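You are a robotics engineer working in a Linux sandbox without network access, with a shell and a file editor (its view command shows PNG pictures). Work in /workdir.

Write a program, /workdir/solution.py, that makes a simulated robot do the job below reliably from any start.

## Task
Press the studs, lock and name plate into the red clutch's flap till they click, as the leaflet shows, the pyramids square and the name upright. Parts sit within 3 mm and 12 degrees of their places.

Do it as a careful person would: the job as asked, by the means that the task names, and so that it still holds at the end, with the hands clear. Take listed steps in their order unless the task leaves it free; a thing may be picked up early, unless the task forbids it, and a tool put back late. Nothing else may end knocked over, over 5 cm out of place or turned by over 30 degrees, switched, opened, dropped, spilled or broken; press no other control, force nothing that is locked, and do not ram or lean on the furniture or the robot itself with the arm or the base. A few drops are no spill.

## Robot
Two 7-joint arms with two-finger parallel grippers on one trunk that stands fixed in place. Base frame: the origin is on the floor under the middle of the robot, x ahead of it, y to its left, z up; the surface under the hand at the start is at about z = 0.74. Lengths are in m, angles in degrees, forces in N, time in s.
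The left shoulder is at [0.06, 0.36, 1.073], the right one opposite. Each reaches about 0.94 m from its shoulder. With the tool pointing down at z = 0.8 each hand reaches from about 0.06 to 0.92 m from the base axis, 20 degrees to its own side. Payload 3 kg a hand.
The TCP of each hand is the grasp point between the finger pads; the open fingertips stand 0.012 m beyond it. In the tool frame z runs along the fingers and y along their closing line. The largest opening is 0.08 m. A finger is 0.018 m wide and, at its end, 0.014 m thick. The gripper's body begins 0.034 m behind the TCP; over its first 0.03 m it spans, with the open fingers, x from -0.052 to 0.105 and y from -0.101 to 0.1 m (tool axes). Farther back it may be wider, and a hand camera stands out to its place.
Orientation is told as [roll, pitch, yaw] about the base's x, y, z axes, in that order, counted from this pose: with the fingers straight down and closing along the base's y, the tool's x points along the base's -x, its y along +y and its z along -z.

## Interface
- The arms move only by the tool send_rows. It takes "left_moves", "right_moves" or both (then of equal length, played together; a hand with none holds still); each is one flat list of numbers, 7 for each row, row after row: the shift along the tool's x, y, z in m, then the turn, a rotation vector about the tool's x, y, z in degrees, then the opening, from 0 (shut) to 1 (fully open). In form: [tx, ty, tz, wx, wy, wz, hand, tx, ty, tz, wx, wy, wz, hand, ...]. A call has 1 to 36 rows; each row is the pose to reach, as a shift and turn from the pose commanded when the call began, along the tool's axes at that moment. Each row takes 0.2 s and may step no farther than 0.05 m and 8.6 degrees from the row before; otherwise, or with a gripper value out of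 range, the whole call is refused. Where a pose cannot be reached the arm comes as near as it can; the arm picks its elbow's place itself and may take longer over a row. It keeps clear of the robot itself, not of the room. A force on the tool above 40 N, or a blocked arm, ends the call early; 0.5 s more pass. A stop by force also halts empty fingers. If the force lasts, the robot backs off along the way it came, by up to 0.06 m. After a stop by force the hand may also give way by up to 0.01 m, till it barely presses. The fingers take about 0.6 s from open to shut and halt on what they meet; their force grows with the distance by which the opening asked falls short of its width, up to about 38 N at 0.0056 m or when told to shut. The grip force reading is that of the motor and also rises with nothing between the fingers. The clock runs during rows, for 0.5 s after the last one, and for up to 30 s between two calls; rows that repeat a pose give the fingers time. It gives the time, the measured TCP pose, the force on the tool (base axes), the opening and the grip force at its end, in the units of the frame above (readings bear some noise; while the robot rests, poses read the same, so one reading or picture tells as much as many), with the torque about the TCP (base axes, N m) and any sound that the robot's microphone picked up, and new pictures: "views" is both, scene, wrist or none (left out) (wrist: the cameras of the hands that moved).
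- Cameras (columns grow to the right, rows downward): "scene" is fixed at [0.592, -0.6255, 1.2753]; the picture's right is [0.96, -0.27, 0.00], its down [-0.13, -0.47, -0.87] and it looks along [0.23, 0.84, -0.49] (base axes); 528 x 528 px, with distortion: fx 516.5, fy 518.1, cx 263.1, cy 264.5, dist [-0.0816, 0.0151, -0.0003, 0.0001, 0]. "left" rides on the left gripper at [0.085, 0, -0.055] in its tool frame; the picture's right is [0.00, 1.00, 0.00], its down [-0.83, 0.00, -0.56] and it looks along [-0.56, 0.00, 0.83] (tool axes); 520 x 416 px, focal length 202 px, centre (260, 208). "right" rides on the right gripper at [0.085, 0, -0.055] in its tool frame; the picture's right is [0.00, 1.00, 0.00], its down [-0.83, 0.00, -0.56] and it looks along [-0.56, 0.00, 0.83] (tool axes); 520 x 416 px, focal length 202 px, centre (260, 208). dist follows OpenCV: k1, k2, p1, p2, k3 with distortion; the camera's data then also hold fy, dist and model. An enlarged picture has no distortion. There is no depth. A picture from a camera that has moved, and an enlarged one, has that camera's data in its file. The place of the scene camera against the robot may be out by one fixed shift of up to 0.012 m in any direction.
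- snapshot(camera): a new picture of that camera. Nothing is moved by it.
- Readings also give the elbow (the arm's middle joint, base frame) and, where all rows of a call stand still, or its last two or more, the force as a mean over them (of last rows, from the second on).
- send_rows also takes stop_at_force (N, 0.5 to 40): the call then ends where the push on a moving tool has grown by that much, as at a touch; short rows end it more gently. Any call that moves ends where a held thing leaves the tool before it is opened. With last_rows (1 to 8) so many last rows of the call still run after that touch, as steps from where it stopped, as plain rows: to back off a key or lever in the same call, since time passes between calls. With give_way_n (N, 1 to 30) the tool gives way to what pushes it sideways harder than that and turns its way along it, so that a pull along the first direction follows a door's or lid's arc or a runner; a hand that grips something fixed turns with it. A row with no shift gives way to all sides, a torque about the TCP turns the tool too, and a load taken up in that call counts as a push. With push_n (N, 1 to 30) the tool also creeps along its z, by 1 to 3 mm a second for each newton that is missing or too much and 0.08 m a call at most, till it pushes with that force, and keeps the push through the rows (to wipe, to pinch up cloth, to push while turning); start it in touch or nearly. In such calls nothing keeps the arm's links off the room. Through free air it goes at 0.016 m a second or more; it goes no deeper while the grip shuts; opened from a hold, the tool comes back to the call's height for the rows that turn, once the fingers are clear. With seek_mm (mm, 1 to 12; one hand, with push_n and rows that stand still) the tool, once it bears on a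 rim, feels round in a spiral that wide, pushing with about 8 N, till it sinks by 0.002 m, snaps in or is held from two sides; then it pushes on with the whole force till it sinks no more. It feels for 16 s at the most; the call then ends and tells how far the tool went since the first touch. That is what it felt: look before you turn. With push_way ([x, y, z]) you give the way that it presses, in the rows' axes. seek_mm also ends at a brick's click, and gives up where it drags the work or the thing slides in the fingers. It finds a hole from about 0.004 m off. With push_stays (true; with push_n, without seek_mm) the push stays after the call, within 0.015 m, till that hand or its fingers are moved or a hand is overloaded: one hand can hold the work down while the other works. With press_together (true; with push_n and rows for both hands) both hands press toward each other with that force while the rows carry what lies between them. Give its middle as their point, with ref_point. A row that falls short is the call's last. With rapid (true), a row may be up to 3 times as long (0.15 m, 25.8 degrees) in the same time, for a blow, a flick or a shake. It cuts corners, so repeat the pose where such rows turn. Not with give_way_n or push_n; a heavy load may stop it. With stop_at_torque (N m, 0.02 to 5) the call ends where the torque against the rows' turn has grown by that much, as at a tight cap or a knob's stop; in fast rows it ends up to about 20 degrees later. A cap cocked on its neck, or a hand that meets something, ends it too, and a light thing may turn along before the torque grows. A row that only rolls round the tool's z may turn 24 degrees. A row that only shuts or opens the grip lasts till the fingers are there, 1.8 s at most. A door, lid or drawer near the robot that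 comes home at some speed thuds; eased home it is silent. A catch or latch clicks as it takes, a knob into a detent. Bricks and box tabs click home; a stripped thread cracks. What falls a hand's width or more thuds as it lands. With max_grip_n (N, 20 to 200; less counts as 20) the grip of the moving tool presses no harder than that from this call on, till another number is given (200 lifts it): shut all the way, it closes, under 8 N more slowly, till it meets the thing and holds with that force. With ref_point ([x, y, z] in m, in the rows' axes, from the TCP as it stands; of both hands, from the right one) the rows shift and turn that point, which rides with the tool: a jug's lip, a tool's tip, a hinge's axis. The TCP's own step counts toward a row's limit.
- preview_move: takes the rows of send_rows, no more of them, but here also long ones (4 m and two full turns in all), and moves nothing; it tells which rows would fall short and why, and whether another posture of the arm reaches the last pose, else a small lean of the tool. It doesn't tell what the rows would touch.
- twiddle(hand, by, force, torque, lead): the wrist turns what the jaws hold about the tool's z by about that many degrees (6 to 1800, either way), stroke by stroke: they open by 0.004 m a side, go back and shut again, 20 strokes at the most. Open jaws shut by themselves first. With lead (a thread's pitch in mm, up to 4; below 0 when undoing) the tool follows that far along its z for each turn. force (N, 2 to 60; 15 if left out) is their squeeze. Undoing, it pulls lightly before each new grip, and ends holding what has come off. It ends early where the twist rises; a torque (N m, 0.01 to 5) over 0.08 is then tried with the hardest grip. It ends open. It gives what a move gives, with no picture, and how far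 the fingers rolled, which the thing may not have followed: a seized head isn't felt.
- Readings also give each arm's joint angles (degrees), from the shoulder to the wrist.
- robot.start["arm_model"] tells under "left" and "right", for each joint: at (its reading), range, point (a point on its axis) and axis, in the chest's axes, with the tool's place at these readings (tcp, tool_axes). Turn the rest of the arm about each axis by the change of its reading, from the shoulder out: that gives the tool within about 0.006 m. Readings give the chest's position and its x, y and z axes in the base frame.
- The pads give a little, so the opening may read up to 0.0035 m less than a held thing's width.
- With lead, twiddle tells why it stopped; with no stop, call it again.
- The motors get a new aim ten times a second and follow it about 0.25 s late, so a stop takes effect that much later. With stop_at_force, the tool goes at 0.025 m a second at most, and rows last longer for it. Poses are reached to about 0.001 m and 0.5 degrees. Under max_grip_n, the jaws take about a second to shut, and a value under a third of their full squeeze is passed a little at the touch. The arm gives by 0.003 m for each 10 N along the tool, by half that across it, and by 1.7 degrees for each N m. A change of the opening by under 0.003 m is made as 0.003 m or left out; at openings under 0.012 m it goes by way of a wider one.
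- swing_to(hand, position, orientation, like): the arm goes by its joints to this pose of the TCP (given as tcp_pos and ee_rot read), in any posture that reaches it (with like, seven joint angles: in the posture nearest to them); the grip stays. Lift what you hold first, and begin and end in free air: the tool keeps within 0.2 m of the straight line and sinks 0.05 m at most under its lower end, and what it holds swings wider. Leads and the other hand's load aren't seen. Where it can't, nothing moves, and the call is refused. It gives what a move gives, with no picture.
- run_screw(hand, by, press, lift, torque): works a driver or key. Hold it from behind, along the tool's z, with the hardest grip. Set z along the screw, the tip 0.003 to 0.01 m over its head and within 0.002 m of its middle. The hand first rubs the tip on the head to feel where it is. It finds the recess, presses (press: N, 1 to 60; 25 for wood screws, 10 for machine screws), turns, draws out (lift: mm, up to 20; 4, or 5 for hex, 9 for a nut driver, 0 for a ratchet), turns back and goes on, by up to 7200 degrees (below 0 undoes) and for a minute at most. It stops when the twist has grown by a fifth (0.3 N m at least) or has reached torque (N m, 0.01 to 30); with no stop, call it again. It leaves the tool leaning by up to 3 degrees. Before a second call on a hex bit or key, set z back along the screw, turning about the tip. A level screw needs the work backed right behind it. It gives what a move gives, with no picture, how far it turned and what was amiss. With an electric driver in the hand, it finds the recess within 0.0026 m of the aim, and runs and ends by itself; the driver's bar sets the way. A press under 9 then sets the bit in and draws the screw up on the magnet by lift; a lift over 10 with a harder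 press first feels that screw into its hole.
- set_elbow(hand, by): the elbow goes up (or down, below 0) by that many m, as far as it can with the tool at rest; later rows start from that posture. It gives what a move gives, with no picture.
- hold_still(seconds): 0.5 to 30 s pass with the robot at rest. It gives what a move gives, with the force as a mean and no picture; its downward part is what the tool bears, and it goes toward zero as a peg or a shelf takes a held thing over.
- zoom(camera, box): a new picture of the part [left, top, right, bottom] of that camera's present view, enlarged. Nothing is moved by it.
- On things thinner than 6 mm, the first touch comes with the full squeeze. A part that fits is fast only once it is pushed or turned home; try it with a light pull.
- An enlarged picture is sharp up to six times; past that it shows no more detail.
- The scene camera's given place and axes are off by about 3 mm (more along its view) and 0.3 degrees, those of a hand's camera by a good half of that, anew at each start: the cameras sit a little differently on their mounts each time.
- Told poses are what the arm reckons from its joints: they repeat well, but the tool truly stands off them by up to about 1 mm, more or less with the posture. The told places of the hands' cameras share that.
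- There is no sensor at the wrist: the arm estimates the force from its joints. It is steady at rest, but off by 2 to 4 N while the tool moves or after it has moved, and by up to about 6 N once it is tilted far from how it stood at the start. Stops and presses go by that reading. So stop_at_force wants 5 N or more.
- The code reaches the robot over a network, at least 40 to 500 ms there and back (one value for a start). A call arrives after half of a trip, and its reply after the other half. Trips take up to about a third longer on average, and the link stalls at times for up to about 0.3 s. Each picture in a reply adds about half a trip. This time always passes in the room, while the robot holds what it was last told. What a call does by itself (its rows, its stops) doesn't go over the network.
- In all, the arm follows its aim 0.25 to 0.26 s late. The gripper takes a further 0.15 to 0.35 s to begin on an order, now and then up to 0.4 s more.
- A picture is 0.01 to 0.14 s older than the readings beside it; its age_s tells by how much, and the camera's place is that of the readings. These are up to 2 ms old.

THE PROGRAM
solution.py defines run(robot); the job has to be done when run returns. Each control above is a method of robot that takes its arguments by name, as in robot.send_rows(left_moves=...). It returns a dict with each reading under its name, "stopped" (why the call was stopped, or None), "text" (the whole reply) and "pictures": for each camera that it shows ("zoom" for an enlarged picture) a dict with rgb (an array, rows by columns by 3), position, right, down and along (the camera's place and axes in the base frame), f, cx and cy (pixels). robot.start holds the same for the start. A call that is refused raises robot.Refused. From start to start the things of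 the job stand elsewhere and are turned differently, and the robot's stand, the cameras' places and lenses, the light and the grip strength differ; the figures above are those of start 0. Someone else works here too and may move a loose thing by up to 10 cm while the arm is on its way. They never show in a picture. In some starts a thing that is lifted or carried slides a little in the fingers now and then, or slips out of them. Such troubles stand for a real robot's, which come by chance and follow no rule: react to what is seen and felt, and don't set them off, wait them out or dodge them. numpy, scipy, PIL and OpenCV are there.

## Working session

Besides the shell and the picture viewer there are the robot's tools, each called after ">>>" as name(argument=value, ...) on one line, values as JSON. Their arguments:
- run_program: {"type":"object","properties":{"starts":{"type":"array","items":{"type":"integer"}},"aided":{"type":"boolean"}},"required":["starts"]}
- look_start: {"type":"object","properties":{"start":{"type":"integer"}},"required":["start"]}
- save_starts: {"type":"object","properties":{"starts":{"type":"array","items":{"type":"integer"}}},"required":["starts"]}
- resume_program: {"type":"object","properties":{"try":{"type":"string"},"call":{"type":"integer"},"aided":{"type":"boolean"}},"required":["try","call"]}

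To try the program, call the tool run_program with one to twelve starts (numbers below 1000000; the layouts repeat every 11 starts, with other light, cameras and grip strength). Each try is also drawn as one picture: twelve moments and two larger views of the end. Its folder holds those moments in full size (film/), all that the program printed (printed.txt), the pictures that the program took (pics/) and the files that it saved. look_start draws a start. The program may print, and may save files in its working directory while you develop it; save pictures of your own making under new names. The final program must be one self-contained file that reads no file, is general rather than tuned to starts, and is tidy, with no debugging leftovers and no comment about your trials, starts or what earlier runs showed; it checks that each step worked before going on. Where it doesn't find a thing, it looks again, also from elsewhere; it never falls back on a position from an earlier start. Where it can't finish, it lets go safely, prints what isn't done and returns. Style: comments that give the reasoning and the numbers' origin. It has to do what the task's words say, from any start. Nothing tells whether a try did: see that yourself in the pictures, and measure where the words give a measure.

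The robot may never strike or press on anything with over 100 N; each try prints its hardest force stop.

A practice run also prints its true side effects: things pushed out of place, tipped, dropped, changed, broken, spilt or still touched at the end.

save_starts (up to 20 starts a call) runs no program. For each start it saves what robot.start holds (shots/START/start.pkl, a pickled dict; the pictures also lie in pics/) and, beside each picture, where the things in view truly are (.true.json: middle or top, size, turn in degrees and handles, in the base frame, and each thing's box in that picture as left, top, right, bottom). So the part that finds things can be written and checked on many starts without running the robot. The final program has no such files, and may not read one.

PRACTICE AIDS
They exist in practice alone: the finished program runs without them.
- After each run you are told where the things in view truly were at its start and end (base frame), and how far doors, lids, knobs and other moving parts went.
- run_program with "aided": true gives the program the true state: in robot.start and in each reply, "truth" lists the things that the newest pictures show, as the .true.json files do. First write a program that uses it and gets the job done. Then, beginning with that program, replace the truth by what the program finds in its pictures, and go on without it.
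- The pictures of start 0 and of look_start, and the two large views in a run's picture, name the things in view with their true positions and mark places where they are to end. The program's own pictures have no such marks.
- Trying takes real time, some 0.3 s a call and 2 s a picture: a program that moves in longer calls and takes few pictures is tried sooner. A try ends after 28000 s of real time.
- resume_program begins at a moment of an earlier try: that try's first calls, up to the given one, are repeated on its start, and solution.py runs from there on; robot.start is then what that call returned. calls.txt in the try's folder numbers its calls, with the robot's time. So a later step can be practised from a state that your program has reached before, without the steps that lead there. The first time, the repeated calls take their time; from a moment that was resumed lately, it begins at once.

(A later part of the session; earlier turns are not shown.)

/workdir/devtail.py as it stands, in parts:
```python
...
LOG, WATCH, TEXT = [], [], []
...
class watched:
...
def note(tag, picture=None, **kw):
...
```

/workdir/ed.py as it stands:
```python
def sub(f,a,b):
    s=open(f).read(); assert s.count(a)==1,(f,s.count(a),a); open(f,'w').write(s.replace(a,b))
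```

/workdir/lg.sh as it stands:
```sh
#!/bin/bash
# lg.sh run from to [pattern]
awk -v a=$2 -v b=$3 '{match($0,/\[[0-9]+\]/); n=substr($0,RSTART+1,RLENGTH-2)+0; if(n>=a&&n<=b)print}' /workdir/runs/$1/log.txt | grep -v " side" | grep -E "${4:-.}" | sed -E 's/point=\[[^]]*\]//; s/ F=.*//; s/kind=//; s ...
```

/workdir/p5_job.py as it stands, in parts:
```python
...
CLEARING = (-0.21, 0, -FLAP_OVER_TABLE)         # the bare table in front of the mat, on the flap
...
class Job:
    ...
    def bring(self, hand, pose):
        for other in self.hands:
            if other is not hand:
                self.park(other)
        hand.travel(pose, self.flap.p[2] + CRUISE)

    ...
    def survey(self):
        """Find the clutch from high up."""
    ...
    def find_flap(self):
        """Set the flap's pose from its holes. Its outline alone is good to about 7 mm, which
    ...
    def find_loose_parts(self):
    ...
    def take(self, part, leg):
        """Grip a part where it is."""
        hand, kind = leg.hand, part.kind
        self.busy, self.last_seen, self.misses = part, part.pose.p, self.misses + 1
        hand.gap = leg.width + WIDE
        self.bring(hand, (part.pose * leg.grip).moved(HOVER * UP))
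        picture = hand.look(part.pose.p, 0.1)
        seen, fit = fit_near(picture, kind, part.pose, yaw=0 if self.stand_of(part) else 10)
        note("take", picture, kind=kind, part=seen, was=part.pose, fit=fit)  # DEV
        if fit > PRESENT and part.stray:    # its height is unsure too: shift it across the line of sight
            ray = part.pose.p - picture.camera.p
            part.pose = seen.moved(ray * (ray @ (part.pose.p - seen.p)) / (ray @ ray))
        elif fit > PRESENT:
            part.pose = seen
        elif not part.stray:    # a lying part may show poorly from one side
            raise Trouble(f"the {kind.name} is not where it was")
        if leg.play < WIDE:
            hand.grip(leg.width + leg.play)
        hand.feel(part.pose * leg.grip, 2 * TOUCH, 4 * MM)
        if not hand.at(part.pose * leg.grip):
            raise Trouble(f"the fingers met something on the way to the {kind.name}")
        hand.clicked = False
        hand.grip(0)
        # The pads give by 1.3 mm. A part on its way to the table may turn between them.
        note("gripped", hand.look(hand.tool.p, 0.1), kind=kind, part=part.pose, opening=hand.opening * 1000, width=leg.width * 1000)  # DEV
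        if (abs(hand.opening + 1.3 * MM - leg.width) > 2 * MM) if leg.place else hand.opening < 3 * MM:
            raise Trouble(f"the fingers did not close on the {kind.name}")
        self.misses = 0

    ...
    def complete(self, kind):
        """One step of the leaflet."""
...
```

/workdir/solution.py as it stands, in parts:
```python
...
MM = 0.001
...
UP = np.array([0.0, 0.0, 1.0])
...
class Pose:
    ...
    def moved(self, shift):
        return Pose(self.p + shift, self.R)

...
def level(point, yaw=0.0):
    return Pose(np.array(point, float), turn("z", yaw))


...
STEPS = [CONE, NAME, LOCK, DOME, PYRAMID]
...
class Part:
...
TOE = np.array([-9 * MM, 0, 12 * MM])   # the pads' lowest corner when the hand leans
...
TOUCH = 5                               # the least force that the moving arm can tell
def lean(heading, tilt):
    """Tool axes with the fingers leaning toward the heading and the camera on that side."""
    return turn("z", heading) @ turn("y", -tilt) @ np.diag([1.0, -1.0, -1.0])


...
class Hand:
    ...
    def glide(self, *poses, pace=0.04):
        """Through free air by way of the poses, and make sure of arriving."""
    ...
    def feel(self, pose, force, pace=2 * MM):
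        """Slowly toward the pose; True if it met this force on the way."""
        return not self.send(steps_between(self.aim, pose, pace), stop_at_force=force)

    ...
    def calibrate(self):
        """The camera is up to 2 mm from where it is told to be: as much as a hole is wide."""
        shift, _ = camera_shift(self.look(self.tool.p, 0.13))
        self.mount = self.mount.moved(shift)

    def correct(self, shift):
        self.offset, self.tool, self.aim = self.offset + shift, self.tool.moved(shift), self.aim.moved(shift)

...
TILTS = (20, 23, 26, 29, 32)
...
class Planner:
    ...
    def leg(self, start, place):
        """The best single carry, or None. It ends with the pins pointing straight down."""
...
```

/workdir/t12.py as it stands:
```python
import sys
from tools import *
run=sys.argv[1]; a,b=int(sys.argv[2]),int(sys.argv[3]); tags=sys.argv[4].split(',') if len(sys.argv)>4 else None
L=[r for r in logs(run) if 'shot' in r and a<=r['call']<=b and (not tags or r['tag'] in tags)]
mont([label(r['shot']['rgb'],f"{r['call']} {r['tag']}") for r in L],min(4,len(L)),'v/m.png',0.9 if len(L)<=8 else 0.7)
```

View /workdir/v/m.png

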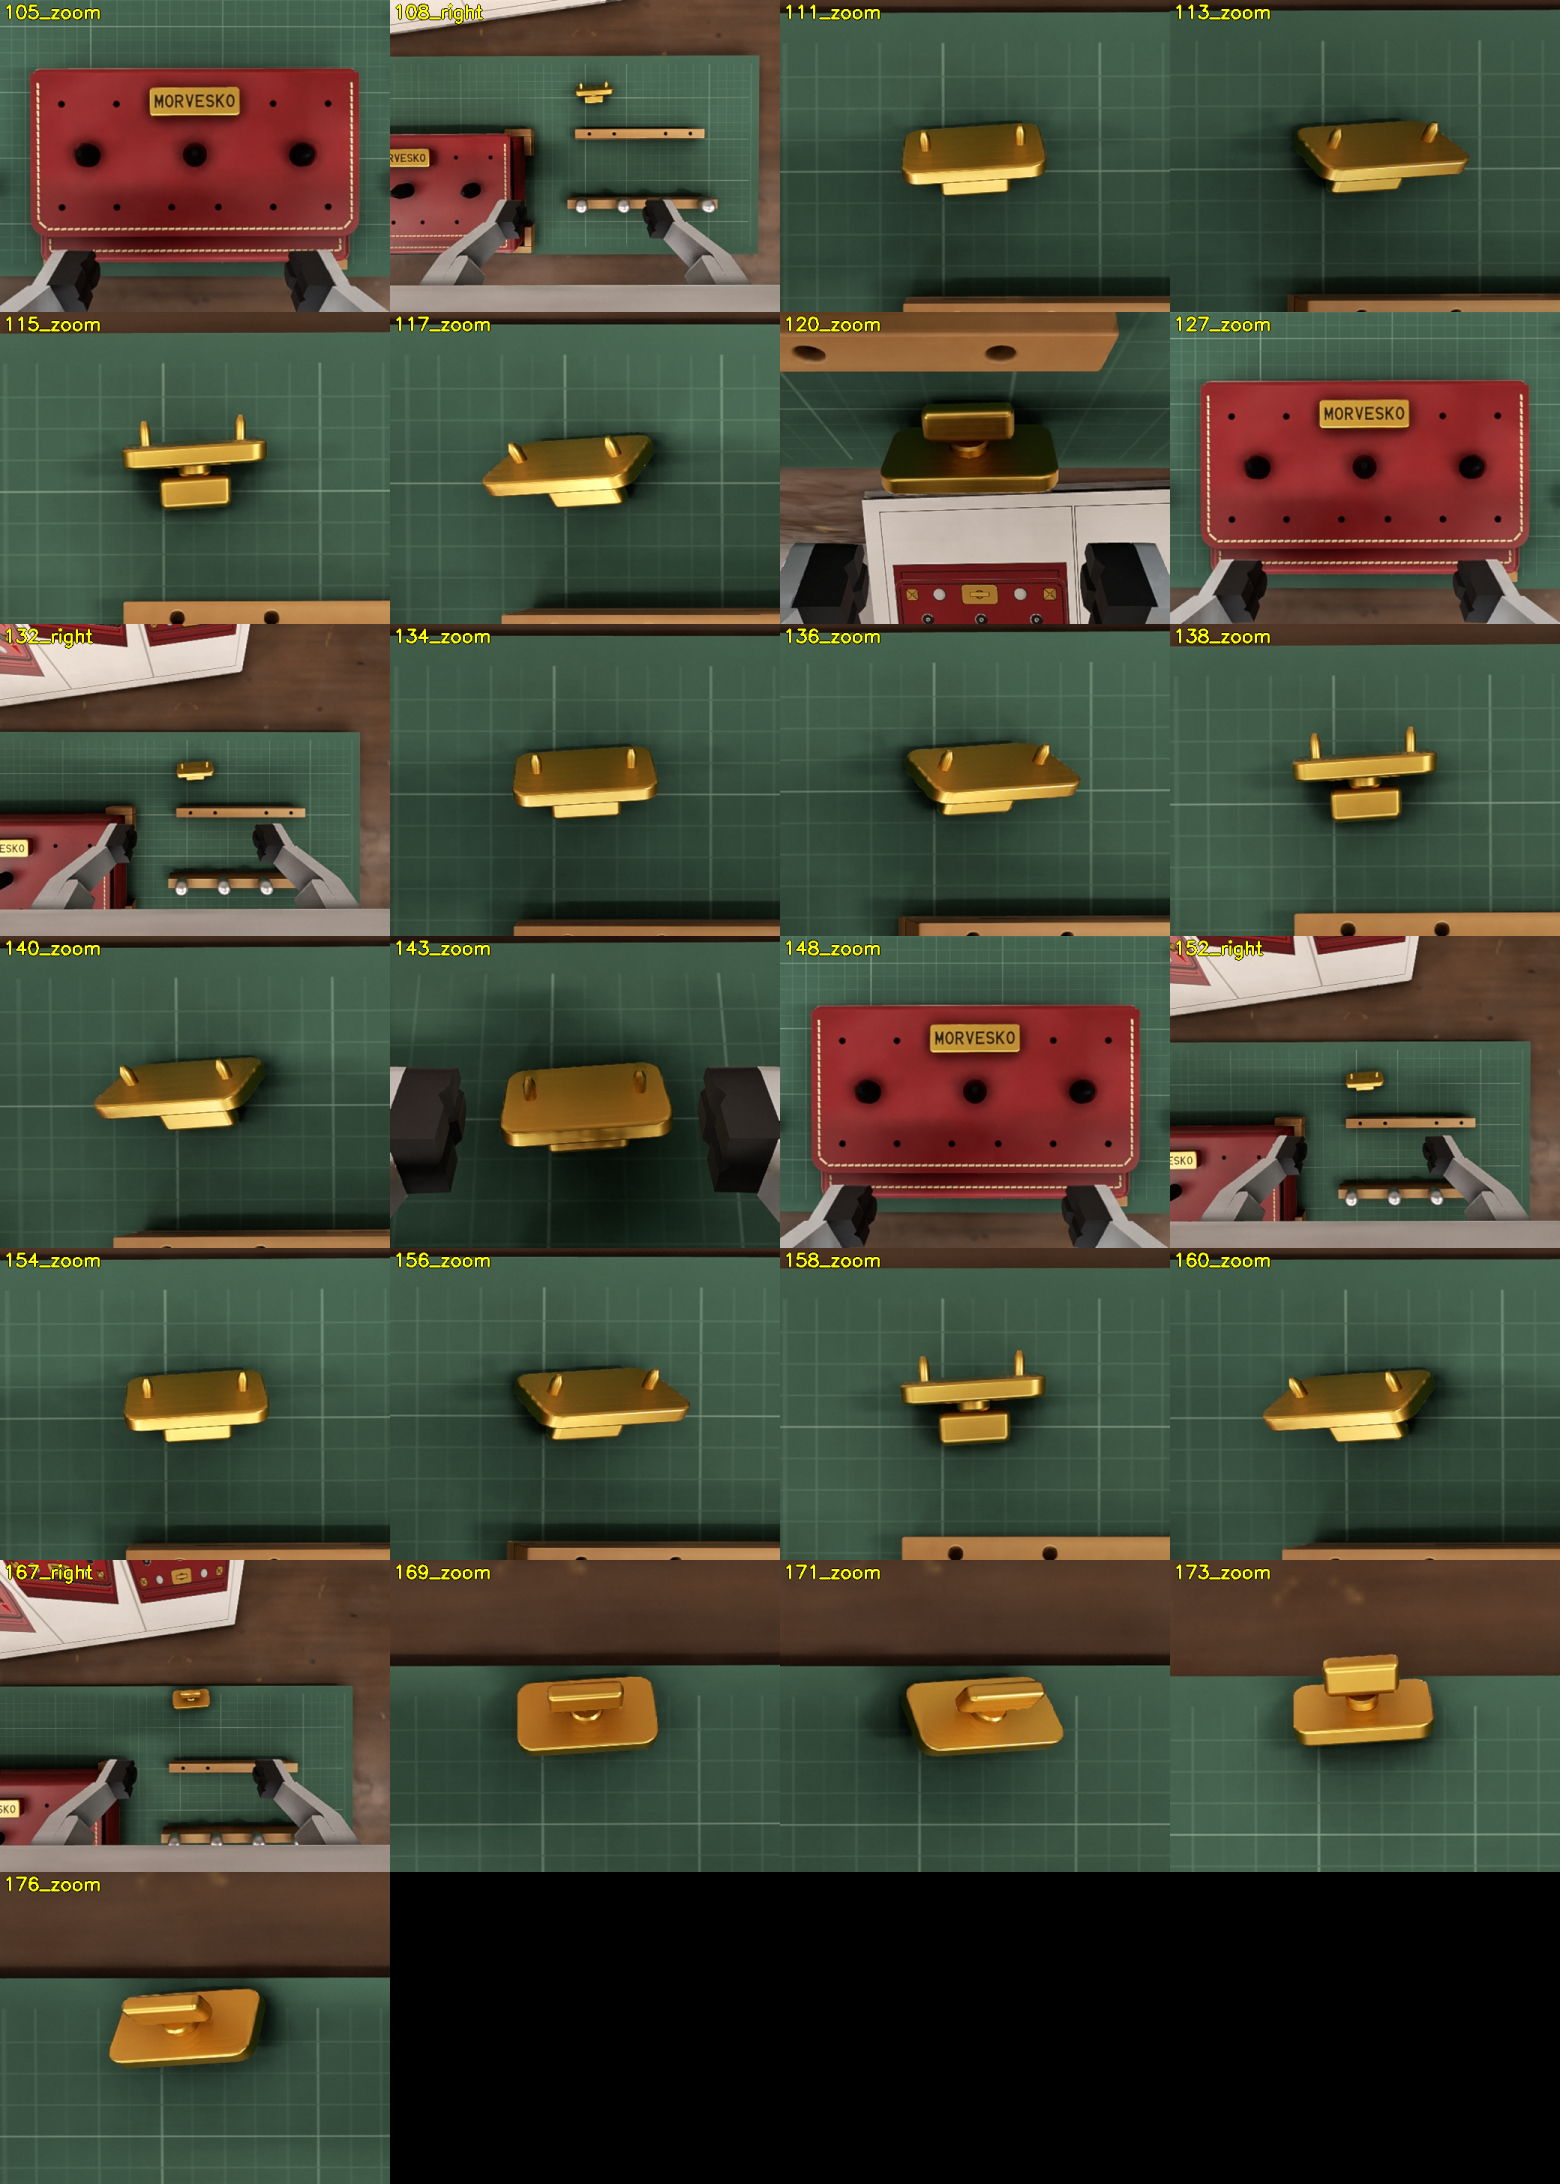

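```bash
cd /workdir && cat > exp11.py <<'E'


# practice only: resume an earlier try with the given kind astray
import os, re
_watched = watched.__init__


def _init(s, robot):
    _watched(s, robot)
    s.start = dict(robot.start)
    s.start["pictures"] = {h: robot.snapshot(camera=h)["pictures"][h] for h in ("left", "right")}
    s.start.setdefault("arm_model", {"left": {"point": [[0.06, 0.36, 0]]}, "right": {"point": [[0.06, -0.36, 0]]}})


watched.__init__ = _init


def touch_flap(self):
    heights = {}
    for hand in self.hands:
        R = lean(self.flap.yaw, TILTS[0])
        spot = Pose(self.flap([-0.015, hand.side * 0.032, 0]) - R @ TOE, R)
        hand.gap = 0.003
        self.bring(hand, spot.moved(22 * MM * UP))
        hand.feel(spot.moved(-16 * MM * UP), TOUCH)
        heights[hand] = hand.tool(TOE)[2]
        hand.glide(hand.aim.moved(22 * MM * UP))
    note("heights", seen=self.flap.p[2] * 1000, felt=np.array(list(heights.values())) * 1000)
    self.flap.p[2] = np.mean(list(heights.values()))
    for hand, height in heights.items():
        hand.correct((self.flap.p[2] - height) * UP)


def work(self):
    for place in self.places:
        if STEPS.index(place.kind) < STEPS.index(WANT):
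            place.part = Part(place.kind, level([0, 0, 0]), home=True)
            self.parts.append(place.part)
    self.survey()
    for hand in self.hands:
        hand.calibrate()
    self.find_flap()
    self.touch_flap()
    keep = STEPS[:]
    self.find_loose_parts()
    self.last_seen = np.array(SEEN) if SEEN else self.flap(CLEARING)
    self.complete(WANT)


Job.touch_flap, Job.work = touch_flap, work
E
python3 - <<'E'
from ed import sub
sub('p5_job.py','''        hand.feel(part.pose * leg.grip, 2 * TOUCH, 4 * MM)
''','''        hand.feel(part.pose * leg.grip, 2 * TOUCH, 4 * MM)
        note("down", at=(hand.tool.p - (part.pose * leg.grip).p) * 1000, stopped=bool(hand.stopped), lean=np.degrees(np.arcsin(hand.tool.R[2, 0])), toe=hand.tool(TOE) * 1000, f=WATCH[0].last[hand.name + "_contact_force"], tq=hand.tool.R.T @ WATCH[0].last[hand.name + "_torque"] * 10, q=hand.joints)  # DEV
''')
E
cat p[1-9]_*.py devtail.py exp11.py > solution.py; echo "WANT, SEEN, SPARE_TRIES = LOCK, None, 3" >> solution.py; python3 -m py_compile solution.py
```

```text
(no output)
```

>>> resume_program(try="032_start1007", call=210, aided=true)

```text
start 1007: the program ran to its end; ended at 640 s after 106 calls; force stops 0; side effects: none; picture: runs/034_start1007/film.png
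truly, at the start (base frame, m): pyramid stud middle [0.771, 0.426, 0.767], turned -90.0 degrees; pyramid stud middle [0.771, 0.38, 0.767], turned -90.0 degrees; pyramid stud middle [0.771, 0.334, 0.767], turned -90.0 degrees; pyramid stud middle [0.771, 0.288, 0.767], turned -90.0 degrees; dome stud middle [0.771, -0.044, 0.767], turned -90.0 degrees; dome stud middle [0.771, -0.09, 0.767], turned -90.0 degrees; dome stud middle [0.771, -0.136, 0.767], turned -90.0 degrees; dome stud middle [0.771, -0.182, 0.767], turned -90.0 degrees; cone stud middle [0.851, 0.393, 0.768], turned -90.0 degrees; cone stud middle [0.851, 0.347, 0.768], turned -90.0 degrees; cone stud middle [0.851, 0.301, 0.768], turned -90.0 degrees; turn lock middle [0.851, -0.067, 0.77], turned -90.0 degrees; name plate middle [0.851, -0.153, 0.764], turned -90.0 degrees; box clutch middle [0.786, 0.122, 0.771], turned -90.0 degrees; clutch board middle [0.826, 0.122, 0.752], turned -90.0 degrees
truly, at the end (base frame, m): pyramid stud middle [0.771, 0.426, 0.767], turned -90.0 degrees; pyramid stud middle [0.771, 0.38, 0.767], turned -90.0 degrees; pyramid stud middle [0.771, 0.334, 0.767], turned -90.0 degrees; pyramid stud middle [0.771, 0.288, 0.767], turned -90.0 degrees; dome stud middle [0.771, -0.044, 0.767], turned -90.0 degrees; dome stud middle [0.771, -0.09, 0.767], turned -90.0 degrees; dome stud middle [0.771, -0.136, 0.767], turned -90.0 degrees; dome stud middle [0.771, -0.182, 0.767], turned -90.0 degrees; cone stud middle [0.793, 0.186, 0.794], turned -105.0 degrees; cone stud middle [0.793, 0.122, 0.794], turned 23.0 degrees; cone stud middle [0.793, 0.059, 0.794], turned -102.0 degrees; turn lock middle [0.582, 0.12, 0.75], turned 121.0 degrees; name plate middle [0.824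, 0.122, 0.79], turned -90.0 degrees; parcel scale switch middle [0.75, -0.604, 0.945], turned to -7.0 degrees (shut -7.0, open 7.0)
truly, parts that move: parcel scale switch turns from -7 (shut) to 7 (open) degrees: -7 at the start, -7 to -7 on the way, -7 at the end
Trying again, as the fingers did not close on the turn lock.
Trying again, as the fingers did not close on the turn lock.
Trying again, as the fingers did not close on the turn lock.
Stopped, as not every turn lock has clicked home.
Not done: 1 x turn lock, 4 x dome stud, 4 x pyramid stud.
```

```bash
cd /workdir && W=300 ./lg.sh 034_start1007 0 200; python3 t12.py 034_start1007 0 200 take,gripped
```

```text
[9] 441.5 flap flap=[793.5 122.7 791.1]/0.0 holes=10 TRUE-flap=[ 0.5 -0.7 -1.1] yaw -90.0
[16] 460.4 heights seen=791.0 felt=[791.2 790.6]
[19] 466.8 rails count=8
[22] 472.9 rails count=12
[25] 477.9 rails count=12
[28] 483.1 rails count=12
[31] 489.2 rails count=12
[34] 495.3 rails count=12
[37] 501.5 search turn lock points=[[583.7 122.5 746. ]]
[39] 502.8 top turn lock points=[[584.5 123.3 746. ]]
[45] 508.9 lying turn lock part=[586. 123.1 751.1]/-131.0 tilt=18.01 fit=2.04 TRUE-part=[-1.4 -0.6 -6.3] yaw 136.0 tilt 27
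[45] 508.9 LEG turn lock hand=left out=73.46 grip=[-1.4 -0. 15.9] off=36.31 play=8.0 tilt=20.0 give=0 to=[-31. 0.] cost=6.85
[47] 524.9 take turn lock part=[585. 123.1 751.1]/-131.3 was=[586. 123.1 751.1]/-131.0 fit=2.32 TRUE-part=[-0.4 -0.6 -6.3] yaw 136.0 tilt 27
[48] 527.4 down at=[-0.2 -0.2 0.1] stopped=False lean=34.7 toe=[582.6 120.5 751.9] f=[-0.2, -1.8, -0.6] tq=[ 0.3 1.7 -2.7] q=[4.6, 38.2, 25.2, 120.0, -90.2, 45.2, -25.7]
[50] 529.1 gripped turn lock part=[585. 123.1 751.1]/-131.3 opening=21.5 width=42.0 TRUE-part=[-0.4 -1.6 -4.4] yaw 130.0 tilt 25
[50] 529.1 trouble what=the fingers did not close on the turn lock
[54] 534.5 flap flap=[793.8 123. 791.3]/0.1 holes=10 TRUE-flap=[ 0.2 -1. -1.3] yaw -90.0
[56] 536.9 search turn lock points=[[584. 122. 746.]]
[58] 538.2 top turn lock points=[[584.7 121.8 746. ]]
[64] 544.0 lying turn lock part=[585.8 122.2 752.4]/-139.0 tilt=17.86 fit=1.77 TRUE-part=[-1.3 -1.5 -7.7] yaw 130.0 tilt 27
[64] 544.0 LEG turn lock hand=left out=65.58 grip=[-1.4 -0. 15.9] off=37.28 play=8.0 tilt=20.0 give=0 to=[-31. 0.] cost=6.91
[66] 561.5 take turn lock part=[585.7 122.6 752.4]/-143.6 was=[585.8 122.2 752.4]/-139.0 fit=2.32 TRUE-part=[-1.1 -2. -7.7] yaw 130.0 tilt 27
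[67] 564.0 down at=[-0.4 -0.1 -0.3] stopped=False lean=37.4 toe=[582.7 120.5 752.6] f=[0.3, -1.4, -0.9] tq=[ 1.3 0.2 -2. ] q=[10.3, 36.4, 18.6, 120.7, -93.0, 40.3, -34.6]
[69] 565.8 gripped turn lock part=[585.7 122.6 752.3]/-143.6 opening=21.3 width=42.0 TRUE-part=[-2.1 -0.9 -6.6] yaw 127.0 tilt 27
[69] 565.8 trouble what=the fingers did not close on the turn lock
[73] 571.5 flap flap=[793.5 122.8 791. ]/0.1 holes=10 TRUE-flap=[ 0.5 -0.8 -1. ] yaw -90.0
[75] 573.8 search turn lock points=[[584.2 122.6 746. ]]
[77] 575.2 top turn lock points=[[584.4 122.2 746. ]]
[83] 581.2 lying turn lock part=[585.6 122.6 752. ]/-141.3 tilt=18.58 fit=1.78 TRUE-part=[-2.1 -0.7 -7.2] yaw 127.0 tilt 27
[88] 604.8 search turn lock points=[[582.4 122.8 746. ] [771.2 273.4 758. ]]
[90] 606.1 top turn lock points=[[584.5 121.9 746. ]]
[96] 612.2 lying turn lock part=[585.9 122.3 751. ]/-140.6 tilt=19.54 fit=1.93 TRUE-part=[-2.1 -1. -6.2] yaw 127.0 tilt 27
[96] 612.2 LEG turn lock hand=left out=63.95 grip=[-1.4 -0. 15.9] off=38.02 play=8.0 tilt=20.0 give=0 to=[-31. 0.] cost=6.98
[98] 629.6 take turn lock part=[584.8 122.8 751. ]/-141.2 was=[585.9 122.3 751. ]/-140.6 fit=2.37 TRUE-part=[-1. -1.5 -6.2] yaw 127.0 tilt 27
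[99] 632.0 down at=[ 0.1 -0.2 0.3] stopped=False lean=36.2 toe=[582.3 120.6 751.9] f=[-1.1, -0.9, -1.7] tq=[-0.5 1.8 -3.3] q=[25.0, 34.4, 2.1, 121.4, -92.7, 30.3, -25.3]
[101] 633.8 gripped turn lock part=[584.8 122.8 751. ]/-141.2 opening=21.5 width=42.0 TRUE-part=[-1. -1.5 -4.2] yaw 122.0 tilt 27
[101] 633.8 trouble what=the fingers did not close on the turn lock
```

View /workdir/v/m.png

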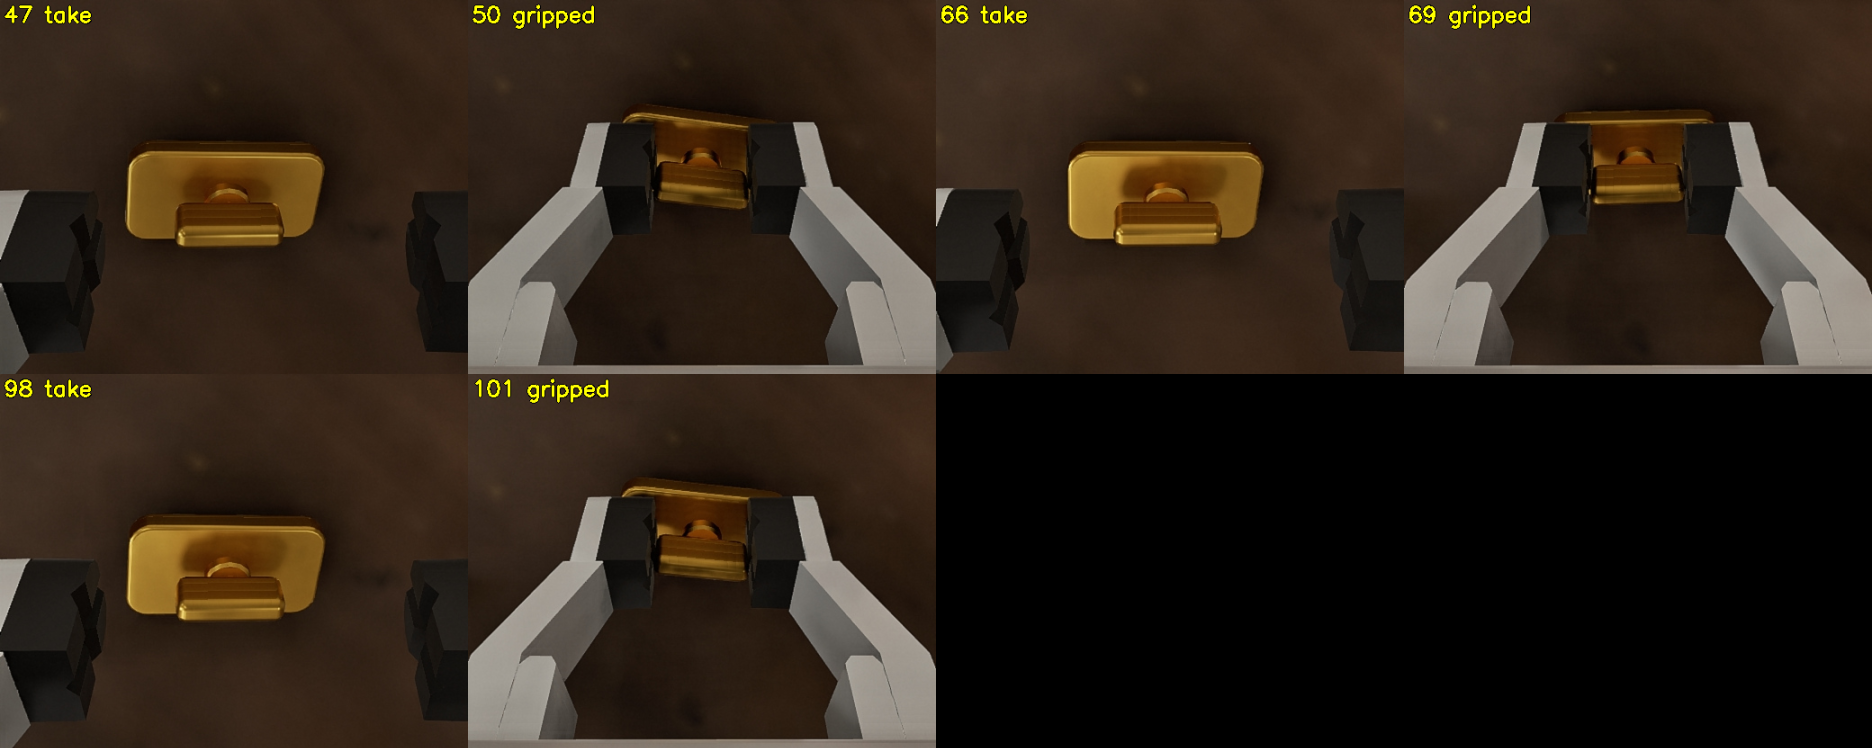

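```bash
cd /workdir && python3 t20.py 034_start1007:45 034_start1007:64; cat t21.py; grep -h "lying" runs/0[23][0-9]_start*/log.txt | grep -E "lock|name" | sed -E 's/.*kind=//; s/ +/ /g' | cut -c1-170 | tail -50
```

```text
034_start1007:45 [583.4 123.2 759.5] [(15, 19, 2.0), (15, 18, 1.88), (45, 39, 1.81), (150, 148, 1.71), (45, 34, 1.71), (120, 131, 1.66), (105, 104, 1.55)] core [585.1 122.7 753.5] true [583. 122. 750.]
034_start1007:64 [583.6 121.8 760. ] [(15, 17, 1.9), (15, 16, 1.81), (45, 33, 1.76), (135, 147, 1.65), (105, 106, 1.49), (45, 35, 1.63), (105, 104, 1.38)] core [585.1 121.4 753.9] true [583. 120. 750.]
exec(open('lib.py').read())
from multiprocessing import Pool
def one(run):
    L=logs(run); out=[]
    for i,r in enumerate(L):
        if r['tag']!='lying' or not r.get('truth') or r['fit']<.27: continue
        kind=KIND[r['kind']]
        if kind is NAME and i%3: continue
        P=[pic(x) for x in L[i-4:i]]; flap=Pose(*[x for x in L[:i] if x['tag']=='flap'][-1]['flap'])
        _,job,stray=setup(L[i-4],flap)
        T=[t for t in r['truth'] if t['name']==kind.name]
        if not T: continue
        t=min(T,key=lambda t:apart(t['centre'],r['part'][0]))
        job.parts=[p for p in job.parts if apart(p.pose.p,t['centre'])>.008]
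        point=min(L[i-4]['points']/1000,key=lambda q:apart(q,r['part'][0]))
        point=triangulate(P,kind,point,job.parts,job.blocks(point))
        pose,fit=fit_lying(P,kind,point,job.blocks(point,.08))
        e=np.linalg.norm(np.array(t['centre'])-pose([0,0,(kind.height-PIN)/2]))*1000
        out.append((kind.name,run,r['call'],t['tilt'],round(r['tilt']),round(angle(pose.R[:,2],UP)),round(e,1),round(fit,2)))
    return out
if __name__=='__main__':
    runs=[d.split('/')[1] for d in sorted(glob.glob('runs/03[01]_start*/log.pkl'))]
    R=sum(Pool(2).map(one,runs,1),[])
    for k in STEPS:
        X=[x for x in R if x[0]==k.name]
        print(k.name,len(X),'tilt err med',np.median([abs(x[3]-x[5]) for x in X]),'old',np.median([abs(x[3]-x[4]) for x in X]),'pos med',np.median([x[6] for x in X]),'minfit',min(x[7] for x in X))
        for x in X:
            if abs(x[3]-x[5])>12 or x[6]>3: print('   ',*x[1:])
name plate part=[582.9 120.4 744.7]/46.1 point=[583.7 121.6 750.5] tilt=38.6 fit=2.42 TRUE-part=[ 0.3 -0.2 0.7] yaw -44.0 tilt 38
turn lock part=[792.6 -0.9 764.8]/124.0 point=[791.5 0.8 762.5] tilt=125.37 fit=1.86 TRUE-part=[-0.1 -0.8 -0.6] yaw -146.0 tilt 127
turn lock part=[585. 116. 747.1]/69.0 point=[584.6 116.5 755.5] tilt=23.31 fit=2.73 TRUE-part=[ 0.2 -0. -2.2] yaw 159.0 tilt 27
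turn lock part=[ 848. -156.1 769. ]/0.1 point=[ 848. -156.4 771.5] tilt=0.0 fit=3.32 TRUE-part=[-0. -0.9 1. ] yaw -90.0 tilt 0
turn lock part=[ 810.5 -177.2 765. ]/-163.5 point=[ 806.1 -177.6 764. ] tilt=126.6 fit=2.09 TRUE-part=[-0.2 0.5 -0.7] yaw -73.0 tilt 127
turn lock part=[ 810.3 -177. 764.6]/-163.0 point=[ 806.4 -177.7 762.5] tilt=126.45 fit=2.13 TRUE-part=[-0. 0.3 -0.3] yaw -73.0 tilt 127
turn lock part=[582.3 -22.6 745.8]/-50.6 point=[583.1 -23.2 750.3] tilt=28.29 fit=2.84 TRUE-part=[ 0. -0.4 -0.6] yaw 39.0 tilt 27
name plate part=[ 840. -121.9 757.2]/0.0 point=[ 837.7 -120.2 763.3] tilt=38.23 fit=2.84 TRUE-part=[-1.3 0.9 0.2] yaw -90.0 tilt 38
name plate part=[ 836.9 -121.1 757.3]/0.0 point=[ 835.1 -119.5 763.8] tilt=38.8 fit=2.78 TRUE-part=[-0.3 0.1 0.1] yaw -90.0 tilt 38
name plate part=[ 834.1 -120.6 757. ]/-0.3 point=[ 832.3 -118.8 763.2] tilt=37.66 fit=2.77 TRUE-part=[-0.4 0.6 0.4] yaw -90.0 tilt 38
name plate part=[ 834.2 -120.6 756.6]/-0.3 point=[ 832.4 -118.9 763.8] tilt=37.74 fit=2.78 TRUE-part=[-0.5 0.6 0.8] yaw -90.0 tilt 38
name plate part=[ 833.9 -120.6 756.9]/0.2 point=[ 832.2 -119.7 763.4] tilt=36.45 fit=2.77 TRUE-part=[-0.2 0.6 0.5] yaw -90.0 tilt 38
name plate part=[ 834.2 -120.7 757. ]/-0.6 point=[ 832.7 -120. 762.9] tilt=36.19 fit=2.79 TRUE-part=[-0.5 0.7 0.4] yaw -90.0 tilt 38
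name plate part=[ 834.2 -120.8 756.7]/-0.2 point=[ 832.6 -119.5 764. ] tilt=23.26 fit=2.7 TRUE-part=[-0.4 0.8 0.7] yaw -90.0 tilt 38
name plate part=[ 834.1 -120.6 757. ]/-0.3 point=[ 832.5 -119.8 763.3] tilt=36.16 fit=2.77 TRUE-part=[-0.4 0.6 0.4] yaw -90.0 tilt 38
name plate part=[ 834.2 -120.4 756.8]/-0.1 point=[ 832.8 -119.8 763.4] tilt=36.82 fit=2.79 TRUE-part=[-0.5 0.4 0.6] yaw -90.0 tilt 38
name plate part=[ 834.4 -120.7 756.4]/-0.6 point=[ 832.6 -120.4 762.6] tilt=36.82 fit=2.79 TRUE-part=[-0.7 0.7 1. ] yaw -90.0 tilt 38
name plate part=[ 834.3 -120.7 757.1]/-0.0 point=[ 832.6 -119.7 763.8] tilt=37.29 fit=2.78 TRUE-part=[-0.6 0.7 0.3] yaw -90.0 tilt 38
name plate part=[ 834.2 -120.8 756.7]/-0.0 point=[ 832.8 -120.2 763.2] tilt=36.16 fit=2.77 TRUE-part=[-0.5 0.8 0.7] yaw -90.0 tilt 38
name plate part=[ 834.3 -120.7 757. ]/-0.6 point=[ 832.3 -119.8 763.7] tilt=36.02 fit=2.79 TRUE-part=[-0.6 0.7 0.4] yaw -90.0 tilt 38
name plate part=[ 834.1 -120.7 757.3]/-0.3 point=[ 832. -118.9 765.3] tilt=39.82 fit=2.7 TRUE-part=[-0.4 0.7 0.1] yaw -90.0 tilt 38
name plate part=[ 848.6 -223.4 769.2]/-0.2 point=[ 849.2 -223.5 767. ] tilt=179.23 fit=3.14 TRUE-part=[ 0.4 -0.6 -0.7] yaw 90.0 tilt 180
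name plate part=[607. 5.3 746.4]/57.1 point=[606.5 5.3 750. ] tilt=176.7 fit=2.45 TRUE-part=[-0.1 -0.3 -1.9] yaw 147.0 tilt 180
name plate part=[587.6 22.6 745.9]/-142.2 point=[586.9 22.3 749.5] tilt=179.22 fit=2.53 TRUE-part=[-0.6 0.4 -1.4] yaw 128.0 tilt 180
name plate part=[586.1 21.4 749.3]/-143.6 point=[584.4 19.8 755.5] tilt=89.26 fit=1.42 TRUE-part=[-0.5 0.3 -1.3] yaw 127.0 tilt 90
name plate part=[584. 20.9 744.5]/-141.5 point=[583. 19.8 749. ] tilt=38.13 fit=2.3 TRUE-part=[-0.3 -0.1 0.9] yaw 128.0 tilt 38
name plate part=[ 823.2 -138.7 757.2]/176.8 point=[ 820.7 -132.5 764.9] tilt=43.11 fit=2.0 TRUE-part=[-0.5 -1.3 0.2] yaw 87.0 tilt 38
name plate part=[ 822.9 -139.5 757. ]/177.7 point=[ 822.3 -138.9 761.8] tilt=39.68 fit=2.43 TRUE-part=[-0.2 -0.5 0.4] yaw 87.0 tilt 38
turn lock part=[ 849.2 -163.4 769.5]/0.5 point=[ 848.8 -163.5 771.7] tilt=0.0 fit=3.18 TRUE-part=[-1.2 -0.6 0.5] yaw -90.0 tilt 0
name plate part=[ 837.6 -122.7 757.5]/0.0 point=[ 835.4 -121.1 765.9] tilt=24.29 fit=2.62 TRUE-part=[-0.8 0.7 -0. ] yaw -90.0 tilt 38
name plate part=[582.6 121.8 745.6]/152.0 point=[580. 120.8 749. ] tilt=40.24 fit=2.29 TRUE-part=[ 0.2 -0.6 -0.2] yaw 62.0 tilt 38
name plate part=[ 756.4 -164.1 758.3]/168.4 point=[ 753.8 -170. 766.3] tilt=42.7 fit=1.25 TRUE-part=[ 1.3 6.2 -1. ] yaw -101.0 tilt 38
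name plate part=[ 756.3 -164.8 756.4]/169.9 point=[ 754. -171.1 764.3] tilt=37.18 fit=1.18 TRUE-part=[1.4 6.8 1. ] yaw -101.0 tilt 38
name plate part=[584.2 -24.1 748.5]/-127.7 point=[582.4 -26.1 754.7] tilt=88.97 fit=1.42 TRUE-part=[-0.5 -0.3 -0.5] yaw -38.0 tilt 90
name plate part=[585.5 -28.8 745. ]/-39.8 point=[584.8 -27.5 749.7] tilt=39.54 fit=2.17 TRUE-part=[ 0.3 -1. 0.4] yaw -130.0 tilt 38
name plate part=[582.6 -26.9 745.2]/-37.7 point=[583.3 -28.1 751.9] tilt=41.7 fit=2.12 TRUE-part=[ 0.7 -1.3 0.1] yaw -128.0 tilt 38
turn lock part=[ 801.5 -148.5 763.2]/179.5 point=[ 797.8 -149.3 764. ] tilt=126.13 fit=1.82 TRUE-part=[-0. -1.5 1.1] yaw -92.0 tilt 127
turn lock part=[ 801.1 -149. 764.1]/-175.4 point=[ 798.4 -150. 762. ] tilt=125.41 fit=1.79 TRUE-part=[ 0.3 -0.7 0.1] yaw -86.0 tilt 127
turn lock part=[566.8 -77.8 748. ]/-138.6 point=[565.5 -78.5 756.4] tilt=25.15 fit=2.37 TRUE-part=[ 0.1 -0.8 -3. ] yaw -48.0 tilt 27
name plate part=[800.1 -4.4 758.1]/-1.2 point=[797.7 -6.4 766.2] tilt=40.92 fit=2.23 TRUE-part=[-0.5 -0.5 -0.8] yaw -91.0 tilt 38
name plate part=[586.9 124.7 749.5]/63.2 point=[585.2 122.8 755.5] tilt=90.17 fit=1.31 TRUE-part=[-1.1 -0.1 -1.5] yaw -27.0 tilt 90
name plate part=[586.6 124.8 748.9]/63.0 point=[585.3 122.6 755. ] tilt=89.57 fit=1.52 TRUE-part=[-0.8 -0.2 -0.9] yaw -27.0 tilt 90
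name plate part=[586.7 124.8 748.9]/-117.5 point=[585.3 122.8 755. ] tilt=89.86 fit=1.46 TRUE-part=[-1. -0.2 -0.9] yaw -27.0 tilt 90
name plate part=[603.2 119.2 749.9]/-118.5 point=[601.6 117.4 756. ] tilt=89.5 fit=1.43 TRUE-part=[-0.4 -0.7 -1.9] yaw -28.0 tilt 90
name plate part=[585.1 123.1 745.2]/46.3 point=[583.8 122. 749. ] tilt=40.46 fit=2.44 TRUE-part=[-0.3 -0.3 0.2] yaw -44.0 tilt 38
name plate part=[586.8 124.4 745. ]/-132.4 point=[585.6 123.1 749. ] tilt=40.28 fit=2.41 TRUE-part=[-0. -0.7 0.4] yaw 138.0 tilt 38
turn lock part=[586. 123.1 751.1]/-131.0 point=[583.4 123.2 759.5] tilt=18.01 fit=2.04 TRUE-part=[-1.4 -0.6 -6.3] yaw 136.0 tilt 27
turn lock part=[585.8 122.2 752.4]/-139.0 point=[583.5 121.8 760.9] tilt=17.86 fit=1.77 TRUE-part=[-1.3 -1.5 -7.7] yaw 130.0 tilt 27
turn lock part=[585.6 122.6 752. ]/-141.3 point=[583.3 122.3 760.3] tilt=18.58 fit=1.78 TRUE-part=[-2.1 -0.7 -7.2] yaw 127.0 tilt 27
turn lock part=[585.9 122.3 751. ]/-140.6 point=[583.3 122. 759.5] tilt=19.54 fit=1.93 TRUE-part=[-2.1 -1. -6.2] yaw 127.0 tilt 27
```

View /workdir/v/m.png

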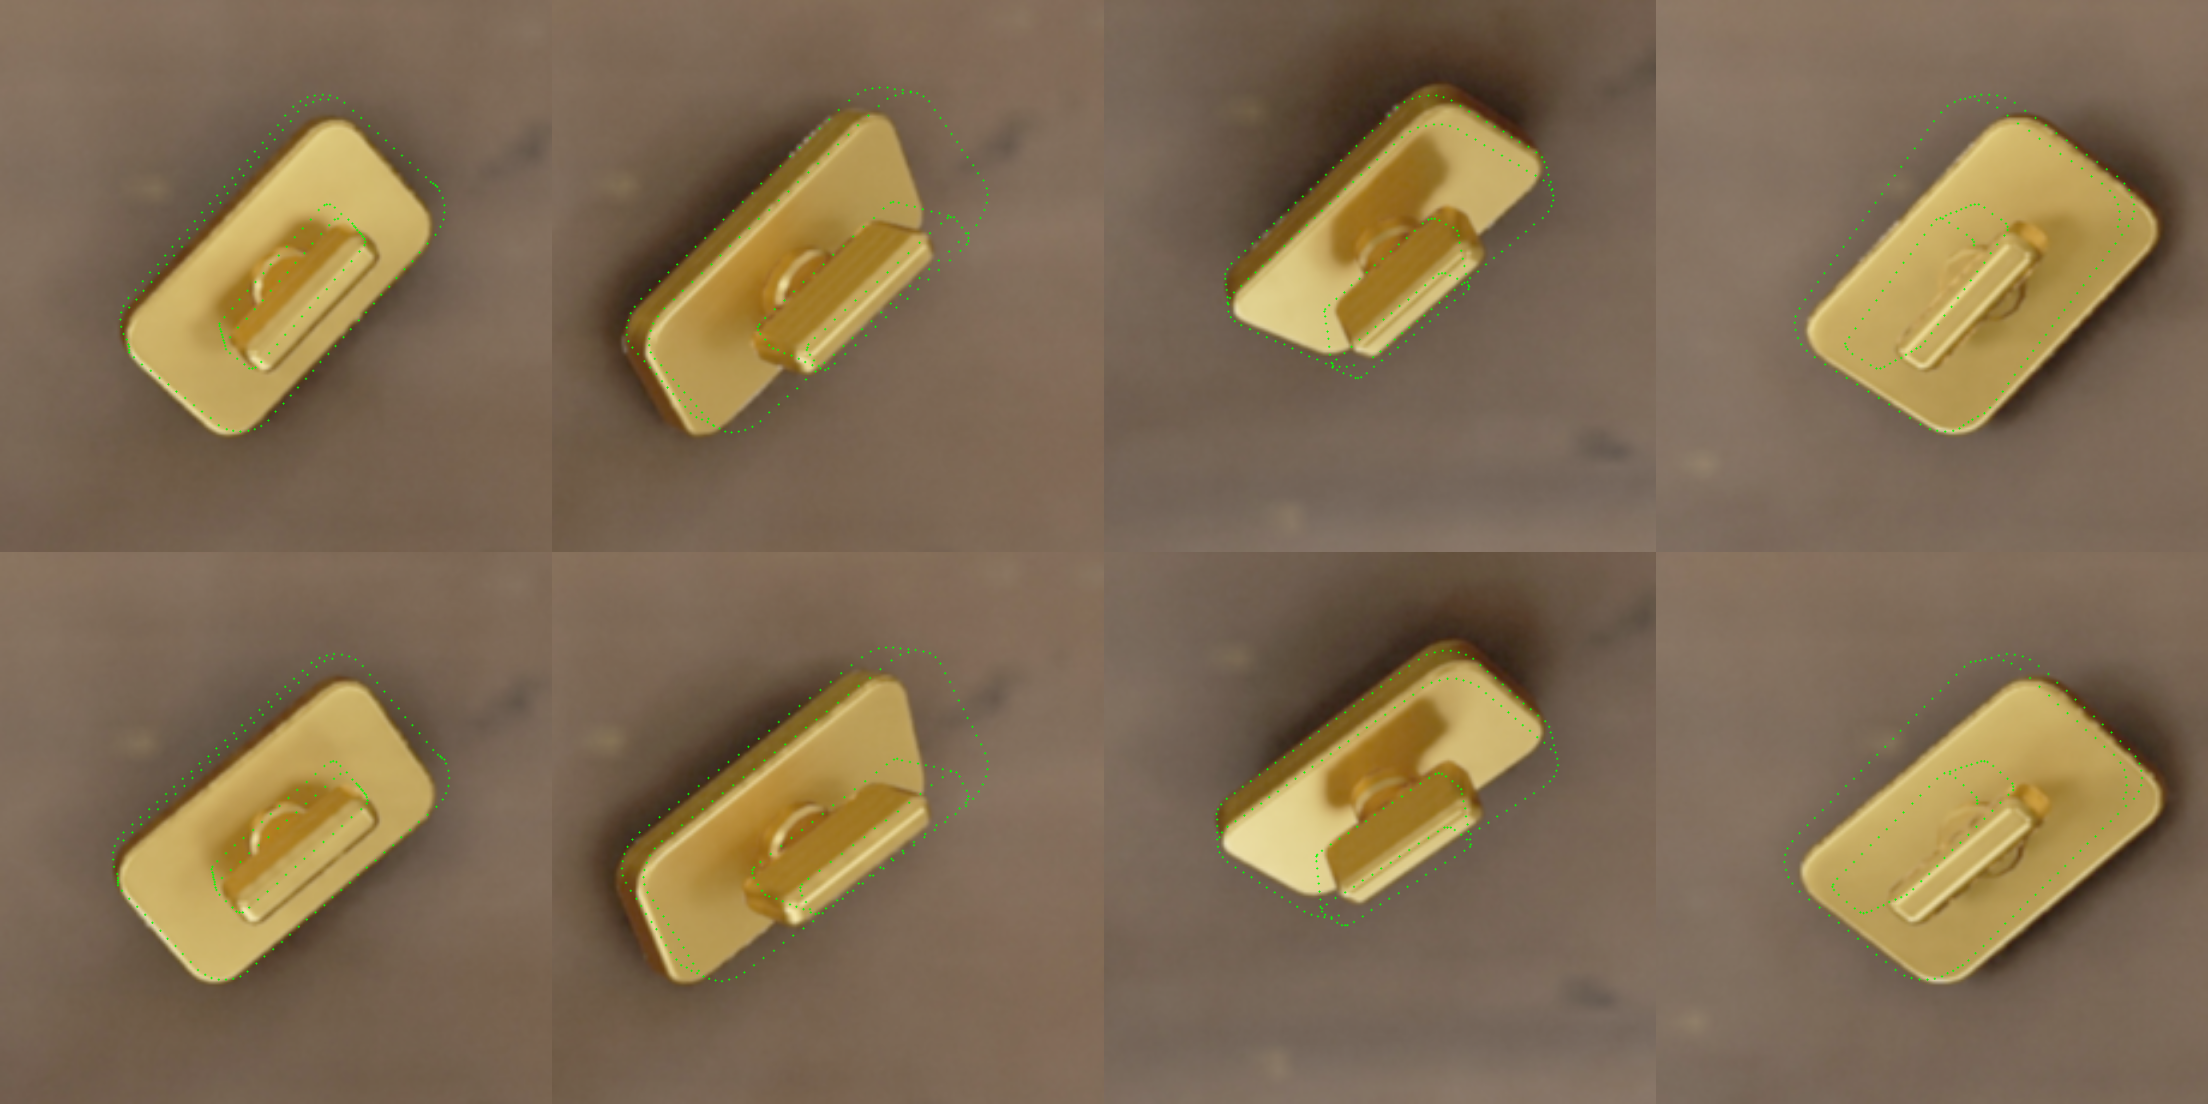

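```bash
cd /workdir && cat p[1-9]_*.py devtail.py exp11.py > solution.py; echo "WANT, SEEN, SPARE_TRIES = LOCK, (.89,-.16,.76), 2" >> solution.py; python3 -m py_compile solution.py
```

```text
(no output)
```

>>> resume_program(try="032_start1009", call=83, aided=true)

```text
start 1009: the program ran to its end; ended at 323 s after 89 calls; force stops 0; side effects: none; picture: runs/035_start1009/film.png
truly, at the start (base frame, m): pyramid stud middle [0.771, 0.326, 0.767], turned -90.0 degrees; pyramid stud middle [0.771, 0.28, 0.767], turned -90.0 degrees; pyramid stud middle [0.771, 0.234, 0.767], turned -90.0 degrees; pyramid stud middle [0.771, 0.188, 0.767], turned -90.0 degrees; dome stud middle [0.771, -0.144, 0.767], turned -90.0 degrees; dome stud middle [0.771, -0.19, 0.767], turned -90.0 degrees; dome stud middle [0.771, -0.236, 0.767], turned -90.0 degrees; dome stud middle [0.771, -0.282, 0.767], turned -90.0 degrees; cone stud middle [0.851, 0.293, 0.768], turned -90.0 degrees; cone stud middle [0.851, 0.247, 0.768], turned -90.0 degrees; cone stud middle [0.851, 0.201, 0.768], turned -90.0 degrees; turn lock middle [0.851, -0.167, 0.77], turned -90.0 degrees; name plate middle [0.851, -0.253, 0.764], turned -90.0 degrees
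truly, at the end (base frame, m): pyramid stud middle [0.771, 0.326, 0.767], turned -90.0 degrees; pyramid stud middle [0.771, 0.28, 0.767], turned -90.0 degrees; pyramid stud middle [0.771, 0.234, 0.767], turned -90.0 degrees; pyramid stud middle [0.771, 0.188, 0.767], turned -90.0 degrees; dome stud middle [0.771, -0.144, 0.767], turned -90.0 degrees; dome stud middle [0.771, -0.19, 0.767], turned -90.0 degrees; dome stud middle [0.771, -0.236, 0.767], turned -90.0 degrees; dome stud middle [0.771, -0.282, 0.767], turned -90.0 degrees; cone stud middle [0.794, -0.041, 0.794], turned -112.0 degrees; cone stud middle [0.794, 0.022, 0.794], turned -103.0 degrees; cone stud middle [0.794, 0.086, 0.794], turned -99.0 degrees; turn lock middle [0.909, -0.165, 0.761], turned -86.0 degrees; name plate middle [0.825, 0.023, 0.79], turned -90.0 degrees
Trying again, as the fingers met something on the way to the turn lock.
Trying again, as the fingers met something on the way to the turn lock.
Stopped, as not every turn lock has clicked home.
Not done: 1 x turn lock, 4 x dome stud, 4 x pyramid stud.
```

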